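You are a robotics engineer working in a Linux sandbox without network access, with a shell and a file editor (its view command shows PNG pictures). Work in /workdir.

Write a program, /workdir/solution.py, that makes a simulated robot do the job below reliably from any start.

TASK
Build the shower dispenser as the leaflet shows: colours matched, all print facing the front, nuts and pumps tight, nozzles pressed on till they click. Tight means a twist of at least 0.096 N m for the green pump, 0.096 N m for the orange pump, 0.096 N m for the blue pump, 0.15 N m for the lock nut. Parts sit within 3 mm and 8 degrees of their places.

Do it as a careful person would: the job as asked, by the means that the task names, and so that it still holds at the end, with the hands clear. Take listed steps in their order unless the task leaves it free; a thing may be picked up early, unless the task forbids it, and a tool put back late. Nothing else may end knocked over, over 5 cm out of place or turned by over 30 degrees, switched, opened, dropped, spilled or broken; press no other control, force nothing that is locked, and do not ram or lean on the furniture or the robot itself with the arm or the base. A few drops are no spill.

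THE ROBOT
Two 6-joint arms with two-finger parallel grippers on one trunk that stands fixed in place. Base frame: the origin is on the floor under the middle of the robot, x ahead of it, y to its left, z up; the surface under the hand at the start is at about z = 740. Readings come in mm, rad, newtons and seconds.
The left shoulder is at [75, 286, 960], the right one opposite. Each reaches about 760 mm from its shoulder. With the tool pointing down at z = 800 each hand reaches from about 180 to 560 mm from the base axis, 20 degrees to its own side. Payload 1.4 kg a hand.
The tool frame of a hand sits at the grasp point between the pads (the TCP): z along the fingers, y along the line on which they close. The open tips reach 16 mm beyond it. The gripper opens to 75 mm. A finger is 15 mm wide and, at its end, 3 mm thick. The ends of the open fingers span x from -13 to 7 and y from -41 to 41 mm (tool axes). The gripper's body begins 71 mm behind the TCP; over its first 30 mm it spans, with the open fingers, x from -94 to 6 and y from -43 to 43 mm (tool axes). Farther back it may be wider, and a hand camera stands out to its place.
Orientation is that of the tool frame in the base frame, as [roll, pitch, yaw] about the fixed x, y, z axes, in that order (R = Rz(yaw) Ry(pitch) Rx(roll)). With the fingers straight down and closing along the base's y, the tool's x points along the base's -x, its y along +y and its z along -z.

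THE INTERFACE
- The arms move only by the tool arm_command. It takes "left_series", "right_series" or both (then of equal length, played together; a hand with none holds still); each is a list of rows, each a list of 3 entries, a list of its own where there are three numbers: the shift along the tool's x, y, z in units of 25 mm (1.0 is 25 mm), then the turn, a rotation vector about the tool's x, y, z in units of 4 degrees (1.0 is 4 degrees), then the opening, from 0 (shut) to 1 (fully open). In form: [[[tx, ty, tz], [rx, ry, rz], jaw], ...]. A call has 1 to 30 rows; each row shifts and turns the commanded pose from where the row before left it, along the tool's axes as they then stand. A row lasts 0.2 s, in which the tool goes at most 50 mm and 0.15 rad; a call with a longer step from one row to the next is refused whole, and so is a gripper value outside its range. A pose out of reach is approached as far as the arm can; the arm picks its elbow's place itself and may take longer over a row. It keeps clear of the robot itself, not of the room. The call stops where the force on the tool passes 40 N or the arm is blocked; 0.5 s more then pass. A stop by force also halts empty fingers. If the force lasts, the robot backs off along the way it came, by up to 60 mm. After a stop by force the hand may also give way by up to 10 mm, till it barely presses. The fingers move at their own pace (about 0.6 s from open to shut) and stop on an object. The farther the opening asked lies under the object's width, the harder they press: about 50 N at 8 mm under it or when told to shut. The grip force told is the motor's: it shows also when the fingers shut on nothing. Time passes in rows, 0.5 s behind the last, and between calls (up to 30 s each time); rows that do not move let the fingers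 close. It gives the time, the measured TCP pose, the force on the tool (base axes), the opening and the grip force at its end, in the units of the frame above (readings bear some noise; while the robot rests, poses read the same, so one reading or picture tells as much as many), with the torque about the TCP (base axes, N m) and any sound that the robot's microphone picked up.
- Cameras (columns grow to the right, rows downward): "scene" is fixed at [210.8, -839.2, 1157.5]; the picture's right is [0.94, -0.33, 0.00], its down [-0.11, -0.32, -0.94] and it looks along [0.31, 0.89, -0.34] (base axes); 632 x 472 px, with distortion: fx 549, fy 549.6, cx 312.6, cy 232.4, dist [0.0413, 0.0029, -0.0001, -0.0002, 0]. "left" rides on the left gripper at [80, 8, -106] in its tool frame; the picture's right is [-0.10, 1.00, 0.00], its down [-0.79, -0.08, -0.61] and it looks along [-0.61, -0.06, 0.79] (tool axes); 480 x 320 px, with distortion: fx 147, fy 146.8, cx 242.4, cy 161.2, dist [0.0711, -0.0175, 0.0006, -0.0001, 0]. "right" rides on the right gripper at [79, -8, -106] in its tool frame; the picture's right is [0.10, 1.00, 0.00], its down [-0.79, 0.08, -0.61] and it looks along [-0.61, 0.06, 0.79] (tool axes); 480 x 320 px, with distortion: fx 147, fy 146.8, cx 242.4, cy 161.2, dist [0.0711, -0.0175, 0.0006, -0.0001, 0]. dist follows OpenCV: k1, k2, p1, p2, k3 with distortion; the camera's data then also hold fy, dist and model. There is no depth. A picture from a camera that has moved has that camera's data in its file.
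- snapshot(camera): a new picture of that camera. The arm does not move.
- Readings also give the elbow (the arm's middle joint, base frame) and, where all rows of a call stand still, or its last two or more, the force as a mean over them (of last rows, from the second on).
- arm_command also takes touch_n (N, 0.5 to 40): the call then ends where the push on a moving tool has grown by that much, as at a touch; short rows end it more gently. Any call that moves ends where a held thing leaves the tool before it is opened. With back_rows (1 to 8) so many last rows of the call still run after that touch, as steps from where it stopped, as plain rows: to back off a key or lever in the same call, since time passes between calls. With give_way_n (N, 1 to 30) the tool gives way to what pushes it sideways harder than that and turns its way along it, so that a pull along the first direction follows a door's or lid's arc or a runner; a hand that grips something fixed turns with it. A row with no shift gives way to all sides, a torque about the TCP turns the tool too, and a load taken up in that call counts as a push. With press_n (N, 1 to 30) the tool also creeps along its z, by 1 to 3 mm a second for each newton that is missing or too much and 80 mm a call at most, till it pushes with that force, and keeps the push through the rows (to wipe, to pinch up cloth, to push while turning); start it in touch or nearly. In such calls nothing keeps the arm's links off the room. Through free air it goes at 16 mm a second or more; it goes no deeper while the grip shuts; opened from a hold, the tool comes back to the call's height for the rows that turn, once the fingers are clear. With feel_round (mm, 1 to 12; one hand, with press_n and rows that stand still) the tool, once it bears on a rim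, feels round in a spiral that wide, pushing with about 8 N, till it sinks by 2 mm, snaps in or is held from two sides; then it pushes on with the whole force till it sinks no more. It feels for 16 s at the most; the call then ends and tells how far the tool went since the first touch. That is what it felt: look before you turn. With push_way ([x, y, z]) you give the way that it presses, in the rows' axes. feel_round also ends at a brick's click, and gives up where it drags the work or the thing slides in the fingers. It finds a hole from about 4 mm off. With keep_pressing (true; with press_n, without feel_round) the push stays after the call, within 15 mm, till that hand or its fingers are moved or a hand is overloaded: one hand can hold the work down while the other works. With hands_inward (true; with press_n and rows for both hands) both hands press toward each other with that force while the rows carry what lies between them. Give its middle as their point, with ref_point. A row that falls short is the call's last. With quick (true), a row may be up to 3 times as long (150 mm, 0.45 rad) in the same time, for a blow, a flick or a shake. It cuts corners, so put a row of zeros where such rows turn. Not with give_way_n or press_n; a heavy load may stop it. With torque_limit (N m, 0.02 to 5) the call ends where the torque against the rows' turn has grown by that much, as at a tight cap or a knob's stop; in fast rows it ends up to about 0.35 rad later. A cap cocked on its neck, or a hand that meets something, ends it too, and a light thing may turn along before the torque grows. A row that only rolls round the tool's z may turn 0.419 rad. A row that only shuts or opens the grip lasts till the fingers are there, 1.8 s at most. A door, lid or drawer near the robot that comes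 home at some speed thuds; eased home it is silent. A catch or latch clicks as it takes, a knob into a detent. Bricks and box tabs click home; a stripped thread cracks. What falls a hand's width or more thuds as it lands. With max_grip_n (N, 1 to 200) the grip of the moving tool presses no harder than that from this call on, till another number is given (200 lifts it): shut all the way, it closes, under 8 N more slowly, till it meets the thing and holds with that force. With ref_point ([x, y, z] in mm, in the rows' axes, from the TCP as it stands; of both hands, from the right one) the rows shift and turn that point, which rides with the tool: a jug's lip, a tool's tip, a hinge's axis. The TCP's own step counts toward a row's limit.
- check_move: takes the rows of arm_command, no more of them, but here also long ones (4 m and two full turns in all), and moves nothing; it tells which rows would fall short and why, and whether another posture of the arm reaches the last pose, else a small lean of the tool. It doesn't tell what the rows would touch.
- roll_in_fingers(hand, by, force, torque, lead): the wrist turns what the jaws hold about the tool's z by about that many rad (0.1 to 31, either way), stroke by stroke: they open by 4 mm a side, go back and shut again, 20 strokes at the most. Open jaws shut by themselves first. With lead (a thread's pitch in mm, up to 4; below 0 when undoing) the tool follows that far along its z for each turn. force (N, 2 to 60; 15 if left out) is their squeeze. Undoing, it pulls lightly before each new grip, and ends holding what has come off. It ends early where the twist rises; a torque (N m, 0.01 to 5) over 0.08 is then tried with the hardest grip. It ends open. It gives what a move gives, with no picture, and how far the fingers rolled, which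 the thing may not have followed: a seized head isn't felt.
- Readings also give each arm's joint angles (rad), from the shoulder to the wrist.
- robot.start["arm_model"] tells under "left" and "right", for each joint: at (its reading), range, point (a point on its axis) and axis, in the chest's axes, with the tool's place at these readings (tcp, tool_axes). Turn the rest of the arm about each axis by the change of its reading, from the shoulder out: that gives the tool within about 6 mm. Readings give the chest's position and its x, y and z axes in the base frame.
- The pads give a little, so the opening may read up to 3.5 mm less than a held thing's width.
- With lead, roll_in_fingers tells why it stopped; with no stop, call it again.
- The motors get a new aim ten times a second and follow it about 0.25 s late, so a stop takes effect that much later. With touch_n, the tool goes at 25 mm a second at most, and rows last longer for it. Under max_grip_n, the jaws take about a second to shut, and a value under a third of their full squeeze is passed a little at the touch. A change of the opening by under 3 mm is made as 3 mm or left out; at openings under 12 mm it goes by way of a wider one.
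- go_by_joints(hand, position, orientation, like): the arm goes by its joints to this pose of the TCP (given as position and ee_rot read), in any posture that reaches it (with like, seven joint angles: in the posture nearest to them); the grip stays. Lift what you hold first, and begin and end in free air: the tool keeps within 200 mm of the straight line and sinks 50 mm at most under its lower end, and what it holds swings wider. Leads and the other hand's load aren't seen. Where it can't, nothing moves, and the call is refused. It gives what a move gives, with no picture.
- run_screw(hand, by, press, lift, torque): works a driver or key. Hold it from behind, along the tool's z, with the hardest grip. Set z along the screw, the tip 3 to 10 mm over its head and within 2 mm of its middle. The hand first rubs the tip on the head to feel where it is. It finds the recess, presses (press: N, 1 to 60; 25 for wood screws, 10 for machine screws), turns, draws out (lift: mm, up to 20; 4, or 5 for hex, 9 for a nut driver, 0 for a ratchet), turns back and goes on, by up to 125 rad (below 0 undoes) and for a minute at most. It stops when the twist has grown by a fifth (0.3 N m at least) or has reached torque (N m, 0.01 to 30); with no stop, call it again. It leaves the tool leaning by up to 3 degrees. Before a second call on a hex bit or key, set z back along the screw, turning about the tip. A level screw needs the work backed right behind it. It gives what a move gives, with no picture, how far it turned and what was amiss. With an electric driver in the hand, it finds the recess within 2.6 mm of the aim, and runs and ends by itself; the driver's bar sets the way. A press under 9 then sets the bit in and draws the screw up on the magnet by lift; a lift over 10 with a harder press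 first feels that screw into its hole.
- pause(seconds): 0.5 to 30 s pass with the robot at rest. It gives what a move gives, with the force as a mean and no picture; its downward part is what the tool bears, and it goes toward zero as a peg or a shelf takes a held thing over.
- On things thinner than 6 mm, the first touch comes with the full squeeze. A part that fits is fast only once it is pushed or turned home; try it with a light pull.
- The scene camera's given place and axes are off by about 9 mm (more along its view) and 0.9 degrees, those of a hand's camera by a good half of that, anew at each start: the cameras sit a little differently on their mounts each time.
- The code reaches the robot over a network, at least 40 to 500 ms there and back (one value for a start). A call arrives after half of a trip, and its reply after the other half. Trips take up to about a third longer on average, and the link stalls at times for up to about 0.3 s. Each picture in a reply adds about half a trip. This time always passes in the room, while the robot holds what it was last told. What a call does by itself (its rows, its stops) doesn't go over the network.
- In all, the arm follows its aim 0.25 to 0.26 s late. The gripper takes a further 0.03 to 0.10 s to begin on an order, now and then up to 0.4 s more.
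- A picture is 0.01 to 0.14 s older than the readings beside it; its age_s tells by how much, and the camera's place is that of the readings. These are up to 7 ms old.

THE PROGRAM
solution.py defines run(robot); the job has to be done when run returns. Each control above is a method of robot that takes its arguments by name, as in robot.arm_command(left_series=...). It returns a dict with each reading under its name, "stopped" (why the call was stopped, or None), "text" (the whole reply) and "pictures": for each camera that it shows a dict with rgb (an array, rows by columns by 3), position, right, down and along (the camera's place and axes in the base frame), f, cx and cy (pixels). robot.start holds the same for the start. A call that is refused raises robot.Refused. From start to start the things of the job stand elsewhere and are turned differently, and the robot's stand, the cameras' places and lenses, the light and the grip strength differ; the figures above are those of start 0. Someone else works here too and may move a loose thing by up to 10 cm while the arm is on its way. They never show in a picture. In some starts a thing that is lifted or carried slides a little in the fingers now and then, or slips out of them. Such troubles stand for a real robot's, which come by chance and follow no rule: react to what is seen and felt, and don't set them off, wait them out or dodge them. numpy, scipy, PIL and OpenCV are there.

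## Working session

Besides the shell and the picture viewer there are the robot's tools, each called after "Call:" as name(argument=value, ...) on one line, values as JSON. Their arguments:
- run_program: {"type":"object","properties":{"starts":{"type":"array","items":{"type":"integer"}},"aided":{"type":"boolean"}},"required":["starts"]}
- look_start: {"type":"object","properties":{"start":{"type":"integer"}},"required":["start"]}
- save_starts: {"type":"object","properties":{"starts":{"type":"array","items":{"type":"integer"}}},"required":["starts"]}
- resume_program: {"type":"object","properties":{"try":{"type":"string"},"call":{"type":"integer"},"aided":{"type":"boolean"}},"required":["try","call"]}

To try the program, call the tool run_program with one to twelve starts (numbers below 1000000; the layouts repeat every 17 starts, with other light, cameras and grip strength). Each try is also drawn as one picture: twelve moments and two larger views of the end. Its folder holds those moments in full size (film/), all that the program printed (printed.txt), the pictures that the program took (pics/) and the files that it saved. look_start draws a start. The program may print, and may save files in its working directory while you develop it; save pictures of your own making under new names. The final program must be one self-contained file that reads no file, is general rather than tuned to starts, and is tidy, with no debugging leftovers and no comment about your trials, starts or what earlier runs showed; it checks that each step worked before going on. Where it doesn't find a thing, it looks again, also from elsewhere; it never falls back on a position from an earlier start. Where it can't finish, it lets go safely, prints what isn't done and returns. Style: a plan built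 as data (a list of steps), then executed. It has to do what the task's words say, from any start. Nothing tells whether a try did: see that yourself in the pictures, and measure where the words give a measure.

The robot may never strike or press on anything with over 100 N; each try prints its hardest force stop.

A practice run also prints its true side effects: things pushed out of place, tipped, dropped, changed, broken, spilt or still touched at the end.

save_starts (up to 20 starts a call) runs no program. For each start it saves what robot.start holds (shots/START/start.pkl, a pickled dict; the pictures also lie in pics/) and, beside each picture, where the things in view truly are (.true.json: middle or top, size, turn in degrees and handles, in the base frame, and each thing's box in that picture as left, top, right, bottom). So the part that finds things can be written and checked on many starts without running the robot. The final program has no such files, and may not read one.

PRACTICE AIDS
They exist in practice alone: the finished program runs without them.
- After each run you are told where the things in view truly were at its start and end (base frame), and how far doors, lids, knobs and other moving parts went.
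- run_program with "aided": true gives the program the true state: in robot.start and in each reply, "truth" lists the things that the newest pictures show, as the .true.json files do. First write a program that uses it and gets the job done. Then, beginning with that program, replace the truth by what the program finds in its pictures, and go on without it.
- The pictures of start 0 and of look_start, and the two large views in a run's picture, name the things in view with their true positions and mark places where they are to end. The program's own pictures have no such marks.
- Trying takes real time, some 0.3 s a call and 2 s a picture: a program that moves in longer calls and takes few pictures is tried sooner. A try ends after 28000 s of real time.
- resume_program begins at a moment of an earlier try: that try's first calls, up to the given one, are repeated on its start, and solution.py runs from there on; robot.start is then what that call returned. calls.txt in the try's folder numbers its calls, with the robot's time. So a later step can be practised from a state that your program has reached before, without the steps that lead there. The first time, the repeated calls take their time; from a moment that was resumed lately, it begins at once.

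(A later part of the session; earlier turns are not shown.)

```bash
cd /workdir; cat src/l_hands.py src/m_fit.py src/n_slide.py
```

```text
# ---------------------------------------------------------------- taking and setting down

IN_HAND = np.array([1.5, 0.5, 1.5, 0.012, 0.04, 0.012])


def no_cost(arm, tools):
    return 0.0


class Hands(Finder):
    """Takes things, and regrips them by way of the table."""

    def tool_for(self, thing, pose, rise=0.0):
        """The tool's pose that puts the held thing at this pose, or so much higher."""
        return shifted(pose @ inverse(thing.local), rise * Z)

    def close_on(self, thing, arm, grasp):
        """Grips a thing and says so; does nothing more if a look shows that it lies elsewhere."""
        before, arm.jaw = thing.pose, min((grasp.width + 2 * TAKING_GAP) / 75, 1.0)
        self.travel(arm, arm.joints_for(shifted(thing.pose @ grasp.pose, HOVER * Z)))
        if not self.is_there(arm, thing) or norm(step_between(before, thing.pose) * [1, 1, 1, 50, 50, 50]) > 12:
            return False
        tool = thing.pose @ grasp.pose
        thing.tried.append(tool)
        if norm((tool - arm.pose)[:2, 3]) > 3:
            self.glide(arm, shifted(tool, (HOVER - 10) * Z))
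        on_table = height_of(tool, self.skin(arm)) < 2.5
        self.settle(arm, shifted(tool, 4 * on_table * Z), speed=50)
        if on_table or norm((tool - arm.pose)[:3, 3]) > 2.5:
            self.ease(arm, shifted(tool, -2.5 * on_table * Z))
        if norm((tool - arm.pose)[:3, 3]) > 6:
            self.map.lose(thing)
            raise Trouble(f"the fingers did not get round the {thing.name}")
        self.grip(arm, 0)
        if not -4.5 < arm.opening - grasp.width < 2.5:
            self.map.lose(thing)
            raise Trouble(f"the fingers did not close on the {thing.name}")
        self.map.put(thing, arm.pose @ self.squeezed(inverse(arm.pose) @ thing.pose, grasp), IN_HAND, arm)
        return True

    def take(self, thing, arm, grasp):
        """Grips and lifts a thing, unless it has been moved."""
        lift = lift_for(self.space(thing), thing.kind, thing.pose)
        if self.close_on(thing, arm, grasp):
            self.glide(arm, shifted(arm.pose, lift * Z))
            self.look(arm, thing)

    @staticmethod
    def squeezed(local, grasp):
        """A thing's pose in the hand once the pads have centred it and squared it up."""
        pads = grasp.pose @ frame(PAD)
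        step = step_between(frame(PAD), local @ pads) * [1, 0, 1, 0, 1, 0]
        return nudged(frame(PAD), step) @ inverse(pads)

    def let_go(self, arm, thing, pose, spread, parent=None):
        """Opens the fingers a little and draws them up off the thing, which should then have this pose."""
        self.relax(arm)
        self.map.put(thing, pose, spread, parent)
        self.grip(arm, arm.opening + 1 + 2 * LEAVING_GAP)
        self.glide(arm, shifted(arm.pose, HOVER * Z), speed=80)

    def carry_over(self, thing, pose, rise):
        """Carries the held thing to this height over a pose."""
        self.travel(thing.parent, thing.parent.joints_for(self.tool_for(thing, pose, rise)))

    def correct(self, thing, pose, rise):
        """The same tool pose after a new look; it may be only a small turn from where the tool is."""
        tool = self.tool_for(thing, pose, rise)
        if norm(step_between(thing.parent.pose, tool)[3:]) > 0.3:
            raise Trouble(f"the {thing.name} has swung in the fingers")
        return tool

    def set_down(self, thing, pose):
        """Sets the held thing on the table."""
        def leant():
            return pose @ spared(thing.kind, pose, inverse(thing.local))[0] @ thing.local

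        arm = thing.parent
        self.carry_over(thing, leant(), 25)
        self.look(arm, thing)
        self.ease(arm, self.correct(thing, leant(), -2.5), speed=35)
        self.let_go(arm, thing, pose, RESTING * [0.4, 0.4, 1, 1, 1, 0.4])
        self.is_there(arm, thing)

    def next_carry(self, thing, goals, goal_cost):
        """The first carry on the thing's way to one of these poses, with as few ways of parking as will do."""
        space, parks = self.space(thing), thing.kind.parks
        for rests in [[], parks[:1], parks] if tilt_of(thing.pose) < 0.5 else [[], parks]:
            spots = parking(space, thing.kind, self.area, rests)
            carry = Carrier(self.arms, space, thing, goals, spots, goal_cost).first_carry()
            if carry and (carry.cost < 2 * REGRASP_COST or rests is parks):
                return carry
        raise NoGrasp(f"no grasp takes the {thing.name} to its place")

    def fetch(self, thing, goals, goal_cost=no_cost, oriented=False):
        """Gets the thing into a hand that can take it to one of the goals; gives that goal's number.

        goals is a function that gives their poses as they are known by then. With oriented, the thing is
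        turned over until it is known which way round it is."""
        doubts = 2 * oriented
        for _ in range(16):
            if not thing.known:
                self.search(thing)
            if doubts and not thing.sure and thing.parent is None:
                self.inspect(thing)
            carry = self.next_carry(thing, goals(), goal_cost)
            if thing.parent not in self.arms:
                self.take(thing, carry.arm, carry.grasp)
            elif carry.goal is None:
                self.set_down(thing, carry.pose)
            elif thing.sure or not doubts:
                return carry.goal
            else:
                doubts -= 1
                with contextlib.suppress(NoGrasp):
                    self.put_aside(thing)
        raise Trouble(f"the {thing.name} did not come into a fit grasp")

    def put_aside(self, thing, allowed=None):
        """Moves a thing to a free spot of the table; allowed is a function that says which spots may be used."""
        for rests in (thing.kind.parks[:1], thing.kind.parks):
            spots = parking(self.space(thing), thing.kind, self.area, rests, allowed)
            with contextlib.suppress(NoGrasp):
                choice = self.fetch(thing, lambda: spots, lambda arm, tools: norm(tools[:, :3, 3] - thing.middle) / 400)
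                return self.set_down(thing, spots[choice])
        raise NoGrasp(f"there is no spot for the {thing.name}")

    def lay_down(self, thing):
        """Lowers the held thing onto a free spot of the table just as it lies in the fingers, and lets go."""
        arm = thing.parent
        lowest = height_of(arm.pose, self.skin(arm))
        spots = parking(self.space(), thing.kind, self.area, [shifted(thing.pose, -thing.pose[:3, 3] * [1, 1, 0] - lowest * Z)])
        costs = strain(arm, self.tool_for(thing, spots), HOVER, least=0.02)
        if not np.isfinite(costs).any():
            raise Trouble(f"there is no spot for the {thing.name}")
        self.carry_over(thing, spots[costs.argmin()], 25)
        self.ease(arm, self.tool_for(thing, spots[costs.argmin()], -2.5), speed=35)
        self.let_go(arm, thing, spots[costs.argmin()], LOOSE)
        self.map.lose(thing)

    def empty_hands(self, but=None):
        for load in filter(None, map(self.held, self.arms)):
            if load is not but:
                try:
                    self.put_aside(load)
                except NoGrasp:
                    self.lay_down(load)

    def get_clear(self):
        """Opens an empty hand, and draws the hand up till it and its load are clear of all things."""
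        arm = self.busy
        if not self.held(arm) and arm.jaw == 0:
            self.grip(arm, arm.opening + 1 + 2 * LEAVING_GAP)
        poses = shifted(arm.pose, np.outer(np.arange(0, 160, 10), Z))
        poses = poses[:np.argmin(np.r_[leeway(arm.joints_for(poses)) > 0, False])]
        clear = self.space().room(poses, self.skin(arm)) >= 10
        if not all(thing.known for thing in self.things.values() if thing.kind.grasps):
            clear &= poses[:, 2, 3] > TABLE + 150
        if len(poses) and not clear[0]:
            self.glide(arm, poses[np.argmax(clear) if clear.any() else -1], speed=60)


# ---------------------------------------------------------------- fitting parts in

SEATED = np.array([0.5, 0.5, 1.0, 0.005, 0.005, 0.008])
ABOVE = 10.0    # mm over a rim at which a part is lined up
ASIDE = 1.3 * np.array([0 * X, 0 * X, Y, -Y, X, -X])    # where one try after another aims
SHORT = (3.0, 4.5, 1.5, 5.5, 0.5)                       # the same for a plate, in front of its slot


def spiral(pose, radius, count=25):
    """Poses that wind outward round this one and come back to it, with a slight twist to and fro."""
    rows = np.arange(count)
    radii, angles = radius * np.interp(rows, [0, 0.75 * count, count - 3, count - 1], [0.25, 1, 1, 0]), rows * 0.86
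    shifts = np.outer(radii * np.cos(angles), X) + np.outer(radii * np.sin(angles), Y)
    return nudged(pose, np.c_[shifts, np.outer(radius / 4 * DEG * np.sin(0.54 * rows), Z)])


class Fitter(Hands):
    """Lines a held part up with its seat by sight, and finds the way in by feel."""

    def place_on(self, thing, host):
        return inverse(host.pose) @ thing.pose

    def rise_over(self, thing, host, seat):
        """How far the thing is above its seat."""
        return (self.place_on(thing, host) - seat)[2, 3]

    def built(self):
        """The stand and the parts on it."""
        stand = self.things["stand"]
        return [thing for thing in self.map.known() if thing.base is stand]

    def look_at_work(self, arm, *wanted):
        """Looks at the stand with its parts, and at other things; says whether the stand is where it was."""
        built = self.built()
        self.map.loosen(built[0], MOVED / 5)
        self.look(arm, *dict.fromkeys([*built, *wanted]))
        return any(self.fits[thing] for thing in built)

    def check_work(self, arm, *wanted):
        """Makes sure that the stand is still there."""
        if not self.look_at_work(arm, *wanted):
            self.map.lose(self.things["stand"])
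            raise Trouble("the stand is not where it was")

    def line_up(self, thing, host, seat, rise, moves=3):
        """Brings the held thing to this height over its seat, by looks at it and at the stand."""
        arm = thing.parent
        for attempt in range(moves + 1):
            self.look_at_work(arm, thing)
            tool = self.correct(thing, host.pose @ seat, rise)
            miss = step_between(thing.pose, tool @ thing.local) * [1, 1, 0.2, 30, 30, 30]
            if attempt == moves or max(norm(miss[:3]), norm(miss[3:])) < 0.9 + 0.3 * attempt:
                return
            self.settle(arm, tool)

    def grope(self, thing, host, poses):
        """Feels along these poses in the host's frame, and bears down lightly at the last."""
        poses = np.concatenate([poses, poses[[-1] * 5]])
        self.feel(thing.parent, self.tool_for(thing, host.pose @ poses), np.r_[np.full(len(poses) - 5, 0.7), np.full(5, 2.5)])

    def feel_in(self, thing, host, seat, rim, aside):
        """Lowers the held thing onto a rim and feels round till it sinks; says whether it did."""
        arm, passed, aim = thing.parent, rim - 3, shifted(seat, aside + (rim - 1.5) * Z)
        self.line_up(thing, host, shifted(seat, aside), rim + ABOVE)
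        if rim < 3.5:       # too little depth to tell by sight: the rim is touched beside the hole first
            beside = shifted(aim, 3.5 * unit(aside + 0.1 * (X + Y)))
            self.ease(arm, self.tool_for(thing, host.pose @ beside), speed=25)
            self.grope(thing, host, beside[None])
            passed = max(self.rise_over(thing, host, seat) - 1.5, rim - 3.8)
        else:
            self.ease(arm, self.tool_for(thing, host.pose @ aim, -4), speed=25)
        for radius in (3, 5.5):
            if self.rise_over(thing, host, seat) > passed:
                self.grope(thing, host, spiral(aim, radius))
        if self.rise_over(thing, host, seat) > passed:
            return False
        self.look_at_work(arm, thing)
        return self.rise_over(thing, host, seat) < rim + 0.5

    def insert(self, thing, host, seat, rim):
        """Takes the held thing past a rim at this height over its seat."""
        arm = thing.parent
        for aside in ASIDE:
            self.settle(arm, self.tool_for(thing, host.pose @ shifted(seat, aside), rim + ABOVE), speed=70)
            if self.feel_in(thing, host, seat, rim, aside):
                return
            self.glide(arm, shifted(arm.pose, 7 * Z))
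        raise Trouble(f"the {thing.name} did not go in")

    def slot_in(self, thing, host, seat, rim):
        """Sweeps one lower corner of the held plate forward till it drops into its slot, and rights the plate."""
        arm, sides, rows = thing.parent, np.array([1, -1]), np.arange(17)
        corners = frame(np.outer(sides, X) * thing.kind.corners[:, 0].max())
        choices = shifted(seat @ corners @ spun(Y, 8 * sides) @ inverse(corners), rim * Z - 4 * np.outer(sides, X))
        choice = strain(arm, self.tool_for(thing, host.pose @ choices), HOVER, least=0).argmin()
        for short in SHORT:
            start = shifted(choices[choice], -short * Y)
            self.settle(arm, self.tool_for(thing, host.pose @ start, 7), speed=70)
            self.line_up(thing, host, start, 7, moves=2)
            sweep = np.outer(np.interp(rows, [4, 13], [0, 5]), Y) + np.outer(np.interp(rows, [0, 4, 13, 16], [5, -2.5, -4, -6]), Z)
            self.grope(thing, host, shifted(start, sweep))
            _, y, z = (self.place_on(thing, host) - choices[choice])[:3, 3]
            if z < -3.5 and abs(y) < 4.5:
                upright = shifted(seat, [3 * sides[choice], y, rim - 5])
                return self.grope(thing, host, between(self.place_on(thing, host), upright, np.linspace(0.1, 1, 8)))
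            self.glide(arm, shifted(arm.pose, (4 - z) * Z))
        raise Trouble(f"the {thing.name} did not go in")

    def push_home(self, thing, host, seat):
        """Takes an inserted thing straight down to its seat."""
        arm, aside = thing.parent, (self.place_on(thing, host) - seat)[:3, 3] * [1, 1, 0]
        tool = self.tool_for(thing, host.pose @ shifted(seat, aside), -3)
        self.ease(arm, tool)
        for sideways, down in ((1.5, 3), (3, 6), (3, 10)):
            if self.rise_over(thing, host, seat) > 1.6:
                self.scrub(arm, tool, sideways, down)
        if self.rise_over(thing, host, seat) > 3:
            self.glide(arm, shifted(tool, 35 * Z))
            raise Trouble(f"the {thing.name} did not go all the way down")


# ---------------------------------------------------------------- sliding the stand
# A place of the stand is x, y and yaw.

FOOT = np.array([120.0, 44.0])
FACING, NEAREST, FARTHEST = -90 * DEG, 398.0, 485.0
SLIDING_FORCE = 3.5     # N, while the hand bears part of the stand's weight
FIXTURES = ("leaflet", "rack", "holder", "cradle", "bar")


def pose_at(places):
    return frame(places * [1, 1, 0] + TABLE * Z, about(Z, places[..., 2]))


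def footprint(thing):
    """Points round the thing as seen from above."""
    corners = apply(thing.pose, thing.kind.corners)[:, :2]
    corners = corners[ConvexHull(corners).vertices]
    ends = np.roll(corners, 1, 0)
    return subdivide(corners, ends, np.ceil(norm(ends - corners) / 12).astype(int))[0]


def gaps(places, points):
    """How far each point lies from the stand's foot at each place."""
    x, y = np.moveaxis(np.float32(points - places[..., None, :2]), -1, 0)
    cos, sin = np.float32(np.cos(places[..., 2:])), np.float32(np.sin(places[..., 2:]))
    return np.hypot(np.maximum(np.abs(cos * x + sin * y) - FOOT[0], 0), np.maximum(np.abs(cos * y - sin * x) - FOOT[1], 0))


def site_cost(places):
    """How poorly the hands can work on the stand there: it must face them, neither too near nor too far."""
    x, y, skew = places[..., 0], places[..., 1], np.abs(wrap(places[..., 2] - FACING))
    fit = (skew < 18 * DEG) & (x > NEAREST + 60 * skew) & (x < FARTHEST)
    return np.where(fit, ((x - NEAREST) / 70) ** 2 + np.abs(y) / 400 + 2 * skew, np.inf)


class SlidePlan:
    """The cheapest way of the stand to a good site: shift, spin, shift; and the loose things in that way."""

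    def __init__(self, stand, fixed, loose):
        self.fixed, self.prints = len(fixed), [footprint(thing) for thing in fixed + loose]
        start = np.r_[stand.pose[:2, 3], yaw_of(stand.pose)]
        self.at_start = self.sweep(start, start, 1)
        spots = grid(np.arange(NEAREST + 14, 600, 14), np.arange(-210, 211, 14), [0.0])
        best, self.corners, self.in_way = site_cost(start), np.array([start]), []
        for spin in (wrap(FACING - start[2]) + np.array([0, 2, -2]) * np.pi):
            if abs(spin) > 1.4 * np.pi:
                continue
            sites, pivots = spots + Z * (start[2] + spin), np.vstack([start, spots + Z * start[2]])
            at_site = self.sweep(sites, sites, 1) - 13
            usable = np.isfinite(site_cost(sites) + self.crowding(at_site, np.inf))
            sites, at_site = sites[usable], at_site[usable]
            turning = np.minimum(self.sweep(start, pivots, 10), self.sweep(pivots, pivots + Z * spin, 2 + int(abs(spin) * 10)))
            effort = 1.2 + abs(spin) / 3 + norm(pivots - start) / 300 + np.maximum(pivots[:, 0] - 470, 0) / 100
            for k in np.argsort(effort + self.crowding(turning, self.at_start))[:25]:
                turned = pivots[k] + Z * spin
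                clear = np.minimum(np.minimum(turning[k], self.sweep(turned, sites, 10)), at_site)
                costs = effort[k] + norm(sites - turned) / 300 + site_cost(sites) + self.crowding(clear, self.at_start)
                if costs.min(initial=np.inf) < best:
                    best, self.corners = costs.min(), np.array([start, pivots[k], turned, sites[costs.argmin()]])
                    self.in_way = [thing for thing, gap in zip(loose, clear[costs.argmin(), self.fixed:]) if gap < 14]
        if not np.isfinite(best):
            raise Trouble("there is no room to slide the stand to a good site")

    def sweep(self, start, end, count):
        """The least gap to each thing along straight ways."""
        places = np.linspace(*np.broadcast_arrays(start, end), count)
        return np.stack([gaps(places, points).min((0, -1)) for points in self.prints], -1)

    def crowding(self, clear, at_start):
        """Each loose thing in the way costs a carry; a fixed one bars it."""
        barred = (clear < np.minimum(7, at_start - 1))[..., :self.fixed].any(-1)
        cost = 2 * np.exp(-clear[..., :self.fixed] / 9).sum(-1)
        return np.where(barred, np.inf, cost + np.exp(-np.maximum(clear[..., self.fixed:] - 14, 0) / 4).sum(-1))

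    def places(self):
        """Places along the way, one for each row."""
        counts = (norm(np.diff(self.corners, axis=0) * [1, 1, 140]) / 11).round().astype(int)
        return np.vstack([self.corners[0], subdivide(self.corners[:-1], self.corners[1:], counts)[0], self.corners[-1]])


class Slider(Fitter):
    """Slides the stand, which is too heavy to lift, to where the hands can work on it."""

    def slide_stand(self, step):
        stand = self.things[step.part]
        for _ in range(14):
            loose = [thing for thing in self.map.known(stand) if thing.name.endswith(("flask", "nut", "nozzle"))]
            plan = SlidePlan(stand, [thing for thing in self.map.known() if thing.name in FIXTURES], loose)
            if plan.in_way:
                self.put_aside(plan.in_way[0], lambda spots: gaps(plan.places(), spots).min(0) > 65)
            elif len(plan.corners) > 1:
                self.slide_along(stand, plan.places())
            else:
                return
        raise Trouble("the stand did not get to its site")

    def longest_hold(self, stand, poses):
        """The arm and grasp that take the stand farthest along these poses, and how far."""
        space, choices = self.space(stand), []
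        for arm, grasp in itertools.product(self.arms, stand.kind.grasps):
            tools = poses @ grasp.pose
            costs = strain(arm, tools, HOVER)
            count = np.argmin(np.r_[np.isfinite(costs), False])
            room = space.arm_room(arm, arm.joints_for(tools[:count]), hand_skin(arm.side, 30))
            count = np.argmin(np.r_[room >= 6, False])
            if count > 1:
                choices.append((count + 8 * (count == len(poses)) - 3 * grasp.cost - 2 * costs[:count].mean(), arm, grasp, count))
        if not choices:
            raise Trouble("no grasp can slide the stand")
        return max(choices, key=lambda choice: choice[0])[1:]

    def slide_along(self, stand, places):
        """Grips the wall between two pockets and slides the stand as far along these places as that grip allows."""
        arm, grasp, count = self.longest_hold(stand, pose_at(places))
        if not self.close_on(stand, arm, grasp):
            return
        poses = pose_at(places[:count])
        tools = poses @ inverse(poses[0]) @ arm.pose
        corners = apply(poses, grid([-1, 1], [-1, 1], [0]) * [*FOOT, 0])
        forces = unit(np.diff(corners, axis=0)) * SLIDING_FORCE / 4
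        torques = np.cross(corners[1:] - apply(tools[1:], PAD)[:, None], forces) * Z / 1000
        self.ease(arm, arm.pose)
        self.drag_along(arm, arm.joints_for(tools[1:]), np.concatenate([forces, torques], -1).sum(1))
        self.let_go(arm, stand, pose_at(np.r_[stand.pose[:2, 3], yaw_of(stand.pose)]), RESTING * [0.3, 0.3, 1, 1, 1, 0.3])
        self.is_there(arm, stand)
```

```bash
cd /workdir; cat src/o_screw.py src/p_job.py src/k_find.py
```

```text
# ---------------------------------------------------------------- screwing and pressing

Thread = namedtuple("Thread", "width height newtons twist turns")
Winding = namedtuple("Winding", "arm pitch heading arc")
STROKE_GAP, STROKE_PACE = 3.0, 22.0     # mm on each side, and degrees for each row
IDLE_TWIST = 0.08                       # N m that the wrist's own friction may show
GIVE = 112.0                            # mm by which the aim may lie beyond the tool


def pressing(arm, q):
    """The push of one newton downward, leant a little to spare the wrist; and the mm that the arm gives to it."""
    tools, points, _ = chain(arm.root, q)
    pads = apply(tools, PAD)
    lean = unit(pads - points[..., 3, :]) * [1, 1, 0]
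    force = lean / np.maximum(norm(lean) / 0.17, 1)[..., None] - Z
    wrench = np.concatenate([force, 0 * force], -1)
    bent = chain(arm.root, q + load_torques(arm.root, q, wrench, pads) / STIFFNESS)[0]
    return wrench, norm((bent - tools)[..., :3, 3])


def grasps_round(axis, width, headings, pitch):
    return axis @ np.array([grasp.pose for grasp in pinches((0, 0, 0), width, headings, [pitch])])


class Fastener(Slider):
    """Turns nuts and pumps tight, stroke by stroke, and presses nozzles on."""

    too_light = 20.0    # N that may not be enough for a click

    def winding(self, axis, width):
        """The arm, lean and first heading that allow the longest clockwise stroke about an axis."""
        space, headings, choices = self.space(), np.arange(0, -360, -7.5), []
        for arm, pitch in itertools.product(self.arms, (0, 10, 20, 30, 40)):
            tools = grasps_round(axis, width, headings, pitch)
            q = arm.joints_for(tools)
            free = (leeway(q) > 0.07) & (leeway(arm.joints_for(shifted(tools, HOVER * Z))) > 0.03)
            free[free] = space.arm_room(arm, q[free], hand_skin(arm.side, round(width + 2 * STROKE_GAP))) >= 1
            runs = np.array([np.argmin(np.r_[np.roll(free, -k), False]) for k in range(len(free))])
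            choices.append(Winding(arm, pitch, headings[runs.argmax()], 7.5 * (runs.max() - 1)))
        best = max(choices, key=lambda choice: choice.arc - 1.5 * choice.pitch + 25 * (choice.arm is self.busy))
        if best.arc < 45:
            raise Trouble("no hand can turn there")
        return best

    def stroke(self, axis, thread, winding, back, arc):
        """Opens, turns back by so much, grips and turns on; the fingers slip before the thread takes harm.

        Gives the twist in N m at the stroke's end."""
        arm, pitch, heading, _ = winding
        returning = np.linspace(back, 0, 2 + int(back / STROKE_PACE))
        turning = np.r_[np.linspace(0, arc - 10, 2 + int(arc / STROKE_PACE)), arc - 3, arc]
        aims, jaws = [arm.aim], []
        for turns, down, jaw in ((returning, 0, (thread.width + 2 * STROKE_GAP) / 75), (turning, 2, 0.0)):
            path = arm.joints_for(grasps_round(axis, thread.width, heading - turns, pitch))
            lead = self.lead(arm, path[1:], push(-down * Z)) + FRICTION * np.tanh(np.diff(path, axis=0) / 0.0005)
            aims += [aims[-1], *(path[1:] + lead)]
            jaws += [jaw] * len(path)
        arm.jaw = 0.0
        self.send(arm, aims[1:], jaws, quick=True, max_grip_n=thread.newtons)
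        if abs(arm.opening - thread.width) > 3:
            raise Trouble("the fingers lost the thing that they were to turn")
        return (STIFFNESS[5] * (arm.q - arm.aim)[5] + arm.wrench[5]) / 2 - IDLE_TWIST

    def screw_down(self, thing, host, seat, thread):
        """Turns a part that sits on its thread until the twist shows twice that it is tight."""
        axis = seat @ frame(thread.height * Z)
        winding = self.winding(host.pose @ axis, thread.width)
        arm = winding.arm
        first = grasps_round(axis, thread.width, [winding.heading], winding.pitch)[0]
        arm.jaw = (thread.width + 2 * TAKING_GAP) / 75
        self.travel(arm, arm.joints_for(shifted(host.pose @ first, HOVER * Z)))
        self.check_work(arm, thing)
        self.glide(arm, shifted(host.pose @ first, (HOVER - 10) * Z))
        self.ease(arm, host.pose @ first, speed=50)
        self.grip(arm, 0, thread.newtons)
        if abs(arm.opening - thread.width) > 3:
            self.map.lose(thing)
            raise Trouble(f"the {thing.name} is not on its thread")
        arc, turned, firm = 0, 0, 0
        while firm < 2 and turned < 360 * (thread.turns + 2.5):
            back, arc = arc, 45 if firm else winding.arc
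            firm = firm + 1 if self.stroke(host.pose @ axis, thread, winding, back, arc) > thread.twist else 0
            turned += arc
        self.let_go(arm, thing, host.pose @ seat, SEATED, host)
        if firm < 2:
            raise Trouble(f"the {thing.name} did not come tight")

    def pressing_cost(self, arm, tools):
        """The softer the arm is in a grasp, the less hard it can press."""
        most = GIVE / pressing(arm, arm.joints_for(tools))[1]
        return np.maximum(38 - most, 0) / 3 + 20 * (most < self.too_light + 2)

    def press_on(self, thing):
        """Presses the held part down, harder and harder, until it clicks; says whether that was heard."""
        arm, self.clicked = thing.parent, False
        path, force = np.tile(arm.q, (4, 1)), 0
        wrench, softness = pressing(arm, arm.q)
        with contextlib.suppress(Stopped):
            for newtons in np.unique(np.minimum([14, 20, 26, 33, 40], GIVE / softness)):
                if not self.clicked:
                    self.follow(arm, path, self.lead(arm, path, np.outer(np.linspace(force, newtons, 5)[1:], wrench)))
                    force = newtons
        if not self.clicked:
            self.too_light = max(self.too_light, force)
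        return self.clicked


# ---------------------------------------------------------------- the job

# A part goes to one of its seats in its host's frame. On the way down it passes rims at these heights over
# the seat, and stops at its entry, from where it is screwed or pressed home. With peek, it is first held so far
# in front of its seat, where it does not hide the stand.
Step = namedtuple("Step", "action part host seats rims entry thread peek", defaults=(None, None, (), 0.0, None, 0.0))
NUT_THREAD = Thread(width=21.4, height=4.0, newtons=200, twist=0.15, turns=6.2)
PUMP_THREAD = Thread(width=31.8, height=101.0, newtons=21, twist=0.096, turns=2.0)
TRIES = 7


def seats_at(x, y, z, yaws=(0,)):
    return frame((x, y, z)) @ spun(Z, yaws)


PLAN = [
    [Step("slide_stand", "stand")],
    [Step("set_in", f"{colour} flask", "stand", seats_at(x, ROW, FLOOR), (POCKET_TOP - FLOOR,))
     for colour, x in POCKETS.items()],
    [Step("set_in", f"{colour} nameplate", "stand", seats_at(x, SLOT_ROW, FLOOR), (SLOT_TOP - FLOOR,))
     for colour, x in POCKETS.items()],
    [Step("set_in", "bar", "stand", seats_at(0, ROW, POST_TOP, (0, 180)), (STUD_TOP - POST_TOP,), peek=55.0)],
    [Step("screw_on", f"{which} nut", "stand", seats_at(x, ROW, POST_TOP + 6, ALL_ROUND), (11.8,), 7.5, NUT_THREAD)
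     for which, x in zip(("first", "second"), POSTS)],
    [Step("screw_on", f"{colour} pump", f"{colour} flask", seats_at(0, 0, 18.6, ALL_ROUND), (111.4, 31.4, 13.4), 6.2, PUMP_THREAD)
     for colour in COLOURS],
    [Step("click_on", f"{colour} nozzle", f"{colour} pump", seats_at(0, 0, 124), (10.0,), 7.3) for colour in COLOURS],
]


class Builder(Fastener):
    """Carries out the plan, and tidies up after a step that went wrong."""

    def parts_of(self, step):
        return self.things[step.part], self.things[step.host]

    def sits(self, step, higher=0.0):
        """Whether the map has the step's part in one of its seats, or at most so much higher."""
        thing, host = self.parts_of(step)
        miss = step_between(step.seats, self.place_on(thing, host))
        upright = norm(miss[:, 3:5] if thing.kind.round else miss[:, 3:]) < 8 * DEG
        low = (miss[:, 2] > -3.5) & (miss[:, 2] < 3.5 + higher)
        return thing.parent not in self.arms and (upright & low & (norm(miss[:, :2]) < 4.5)).any()

    def is_placed(self, step, higher=0.0):
        """The same for a part that may be lost and has to be searched first."""
        thing, host = self.parts_of(step)
        if not thing.known:
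            self.search(thing, likely=host.pose @ shifted(step.seats[0], np.outer(np.unique([0, step.entry]), Z)))
        if self.sits(step, higher) and thing.parent is None:
            self.map.put(thing, thing.pose, SEATED, host)
        return thing.parent is host

    def confirm(self, step):
        """Looks whether the part that was just let go sits in its place; in doubt, from several sides."""
        thing = self.things[step.part]
        self.look_at_work(self.busy, thing)
        if not self.fits[thing] or not self.sits(step):
            self.map.lose(thing)
        if not self.is_placed(step):
            raise Trouble(f"the {thing.name} is not in its place")

    def bring(self, step, goal_cost=no_cost):
        """Fetches the step's part and lowers it past its rims; gives the seat chosen."""
        thing, host = self.parts_of(step)
        entries = shifted(step.seats, step.entry * Z)
        choice = self.fetch(thing, lambda: host.pose @ entries, goal_cost, oriented=True)
        rims = np.array(step.rims) - step.entry
        self.carry_over(thing, host.pose @ shifted(entries[choice], -step.peek * Y), rims[0] + 20)
        self.check_work(thing.parent, thing)
        for rim in rims:
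            (self.slot_in if thing.name.endswith("plate") else self.insert)(thing, host, entries[choice], rim)
        return step.seats[choice]

    def set_in(self, step):
        thing, host = self.parts_of(step)
        if not self.is_placed(step):
            seat = self.bring(step)
            self.push_home(thing, host, seat)
            self.let_go(thing.parent, thing, host.pose @ seat, SEATED, host)
            self.confirm(step)

    def screw_on(self, step):
        thing, host = self.parts_of(step)
        if not self.is_placed(step, higher=step.entry):
            entry = shifted(self.bring(step), step.entry * Z)
            self.let_go(thing.parent, thing, host.pose @ entry, SEATED, host)
        self.screw_down(thing, host, step.seats[0], step.thread)
        self.look_at_work(self.busy, thing)
        if not self.sits(step):
            raise Trouble(f"the {thing.name} came tight above its seat")

    def click_on(self, step):
        thing, host = self.parts_of(step)
        if not self.is_placed(step):
            seat, arm = self.bring(step, self.pressing_cost), thing.parent
            if not self.press_on(thing):
                self.relax(arm)
                self.look_at_work(arm, thing)
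                if self.rise_over(thing, host, seat) > step.entry / 2:
                    raise Trouble(f"the {thing.name} did not click")
            self.let_go(arm, thing, host.pose @ seat, SEATED, host)
            if not self.clicked:
                self.confirm(step)

    def attempt(self, step, afresh):
        """Gets the hands clear and tries a step; afresh, it does not go on with a part that is held already."""
        self.get_clear()
        if not self.things["stand"].known:
            self.search(self.things["stand"])
        self.empty_hands(but=None if afresh else self.things[step.part])
        getattr(self, step.action)(step)

    def carry_out(self, plan):
        """Does the stages in their order, and the steps of a stage in any; gives the steps not done."""
        left = [step for stage in plan for step in stage]
        for stage in plan:
            queue = [(step, 0) for step in stage]
            while queue:
                step, failures = queue.pop(0)
                try:
                    self.attempt(step, afresh=failures % 3 == 0)
                    left = [other for other in left if other is not step]
                except Trouble as trouble:
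                    failures += 1
                    print(f"{step.part}, attempt {failures}: {trouble}")
                    if failures == TRIES:
                        return left
                    if isinstance(trouble, NoGrasp) and self.things[step.part].parent is None:
                        self.map.lose(self.things[step.part])
                    queue.insert(0 if failures % 3 else len(queue), (step, failures))
        return left

    def withdraw(self):
        """Sets down what is still held, and takes the hands away."""
        for action in (self.get_clear, self.empty_hands, self.get_clear, lambda: self.travel(self.busy, self.busy.resting)):
            with contextlib.suppress(Trouble):
                action()


def run(robot):
    builder = Builder(robot)
    with contextlib.suppress(Trouble):
        builder.survey()
    left = builder.carry_out(PLAN)
    builder.withdraw()
    print("Not done: " + ", ".join(step.part for step in left) if left else "The dispenser is built.")


# ---------------------------------------------------------------- finding things

# Place of the tool, heading, pitch and roll, for the left arm; the right arm's are mirrored.
SURVEY = [((275, 330, 975), 0, -8, 0), ((340, 390, 965), 15, 0, 75), ((420, 310, 975), 5, 18, 0),
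          ((345, 250, 960), -5, 0, -75), ((405, 70, 975), -25, 18, 0), ((290, 90, 980), -15, -8, 0),
          ((350, 140, 960), -25, 0, 65)]
SECOND_SURVEY = [((380, 60, 960), -30, 5, -60), ((470, 200, 965), -10, 25, 70), ((330, 440, 965), 20, 0, -70),
                 ((450, 430, 975), 25, 25, 0), ((300, 220, 950), -15, -15, 40)]
LOOKOUTS = (240, -140, 820, -25, -15, -100), (600, 520, 1000, 25, 50, 100)      # the same, least and most
SEARCH_SPOTS = [(0, 0, 140)] * 5 + [(-90, 0, 240), (0, 120, 240), (90, 0, 240), (0, -120, 240)]     # x, y and radius
MOVED = np.array([2, 2, 0.2, 0.005, 0.005, 0.04])


class Finder(Rig):
    """Looks for the things, at the start and whenever one is not where it was."""

    area = np.array([[270, -300], [540, 300]])      # where things may be put aside: two corners

    def views(self, arm, views):
        mirror = np.array([1, arm.side, 1])
        return [arm.joints_for(aimed(place * mirror, heading * arm.side, pitch, roll * arm.side))
                for place, heading, pitch, roll in views]

    def survey(self):
        """Looks at the table from many sides with both hands, and finds all things."""
        for arm in self.arms:
            self.drive(arm, [arm.resting])
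        pictures, things, fits = [], self.things, defaultdict(list)
        flasks = [things[f"{colour} flask"] for colour in COLOURS]
        for views in (SURVEY, SECOND_SURVEY):
            for arm in self.arms:
                for q in self.views(arm, views):
                    with contextlib.suppress(Trouble):
                        self.travel(arm, q)
                    self.look(arm)
                    pictures.append(self.picture)
                    for thing in (things["stand"], things["bar"], *flasks):
                        if not thing.known:
                            self.map.find(thing, [self.picture], least=0.42, usual=True)
                        elif self.fits[thing] is not None:
                            fits[thing].append(self.fits[thing])
            for thing in fits:
                if np.mean(fits[thing]) < 0.3:
                    self.map.lose(thing)
            fits.clear()
            for usual, thing in itertools.product((True, False), [things["leaflet"], things["rack"], *flasks, things["holder"], *things.values()]):
                if not thing.known and thing.kind.marks:
                    self.map.find(thing, pictures, least=0.16 if thing is things["holder"] else 0.25, usual=usual)
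            if things["bar"].known:
                self.map.put(things["cradle"], shifted(things["bar"].pose, -10 * Z), RESTING / 10)
            if all(thing.known for thing in things.values()):
                break
        places = np.array([thing.middle[:2] for thing in self.map.known()]).reshape(-1, 2)
        self.area = np.array([places.min(0, initial=300), places.max(0, initial=0)])
        for name in ("first nut", "second nut"):
            things[name].votes[0] += 1      # laid out for the job, they stand the right way up unless seen otherwise

    def postures(self):
        """For each arm, many postures to look from."""
        found = {}
        for arm in self.arms:
            x, y, z, heading, pitch, roll = self.map.random.uniform(*LOOKOUTS, (12000, 6)).T
            outward = np.arctan2(y * arm.side - arm.root[1], x - arm.root[0]) / DEG
            q = arm.joints_for(aimed(np.c_[x, y * arm.side, z], outward + heading, pitch, roll))
            found[arm] = q[leeway(q) > 0.15]
        return found

    def lookouts(self, arm, target, normal, earlier):
        """Cost, arm, posture and eye of the best free views of a point: near, against its normal, and new."""
        q = self.postures[arm]
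        tools, cameras = arm.tool_at(q), arm.camera_at(q)
        x, y, z = apply(inverse(cameras), target).T
        to_eye = cameras[:, :3, 3] - target
        facing = np.ones(len(q)) if normal is None else unit(to_eye) @ normal
        costs = norm(to_eye) / 100 + 2 * (1 - facing) + 0.3 * norm(q - arm.q) + (arm is not self.busy)
        for picture in earlier:
            costs += 3 * np.exp((unit(to_eye) @ unit(picture.pose[:3, 3] - target) - 1) / 0.15)
        good = (np.abs(x) < 0.9 * z) & (np.abs(y + 0.45 * z) < 0.3 * z) & (facing > 0.45) & (norm(to_eye) > 120)
        if not all(thing.known for thing in self.things.values() if thing.kind.grasps):
            good &= np.minimum(tools[:, 2, 3], cameras[:, 2, 3]) > TABLE + 165
        best = np.flatnonzero(good)[np.argsort(costs[good])][:250]
        best = best[self.space().arm_room(arm, q[best], self.skin(arm)) >= 16][:60]
        return [(costs[k], arm, q[k], cameras[k, :3, 3]) for k in best]

    def go_to_view(self, points, normal=None, earlier=(), within=None):
        """Takes an empty hand to where its camera shows these points; says whether there is such a place."""
        choices = [choice for arm in self.arms if not self.held(arm) for choice in self.lookouts(arm, points.mean(0), normal, earlier)]
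        choices = (choice for choice in sorted(choices, key=lambda choice: choice[0]) if self.map.in_sight(choice[3], points, within).mean() > 0.7)
        for _, arm, q, _ in itertools.islice(choices, 3):
            with contextlib.suppress(Trouble):
                self.travel(arm, q)
                return True
        return False

    def inspect(self, thing):
        """Looks at those sides of a thing that may bear its sign, until it is sure which one does."""
        sign = thing.kind.sign
        for pose in (thing.pose @ sign.twins)[thing.votes[0] - thing.votes <= SURE]:
            if not thing.sure and self.go_to_view(apply(pose, sign.inner[::3]), pose[:3, :3] @ sign.normal):
                self.is_there(self.busy, thing)

    def add_view(self, point, pictures, within=None):
        """Adds a picture of a point from a new side; says whether there was one to be had."""
        if found := self.go_to_view(point[None], earlier=pictures, within=within):
            self.look(self.busy)
            pictures.append(self.picture)
        return found

    def holds_up(self, thing, likely):
        """Looks closely from several sides at a thing that was just found, and finds it once more in these views."""
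        pictures, guess = [], thing.pose
        for _ in range(3):
            self.add_view(apply(thing.pose, thing.kind.marks[0].centre), pictures, within=thing)
        return len(pictures) < 2 or self.map.find(thing, pictures, least=0.28, radius=25, likely=[guess, *likely])

    def search(self, thing, pictures=(), likely=()):
        """Finds a thing anew: round its last place first, then farther and farther from it."""
        pictures, last = list(pictures), thing.middle
        if pictures and self.map.find(thing, pictures, least=0.42, radius=120) and self.holds_up(thing, likely):
            return
        self.map.lose(thing)
        space = self.space()
        for x, y, radius in SEARCH_SPOTS:
            spot = last + [x, y, 0]
            spot[2] = max(space.maps[2][space.cells(spot)], TABLE) + 10
            thing.local = shifted(thing.local, last - thing.middle)
            if self.add_view(spot, pictures) and len(pictures) > 2:
                if self.map.find(thing, pictures, least=0.28, radius=radius, likely=likely) and self.holds_up(thing, likely):
                    return
        for arm in self.arms:
            if not self.held(arm):
                for q in self.views(arm, SURVEY):
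                    self.travel(arm, q)
                    self.look(arm)
                    pictures.append(self.picture)
                if self.map.find(thing, pictures[-len(SURVEY):], least=0.25) and self.holds_up(thing, likely):
                    return
        raise Trouble(f"the {thing.name} was not found")

    def is_there(self, arm, thing):
        """Looks whether a loose thing still is about where it was, and finds it anew if not."""
        self.map.loosen(thing, MOVED)
        if self.look(arm, thing):
            return True
        self.map.loosen(thing, LOOSE * [1, 1, 0.2, 0.3, 0.3, 1])
        if self.map.take_in(self.picture, thing)[thing]:
            return True
        self.search(thing, [self.picture])
        return False
```

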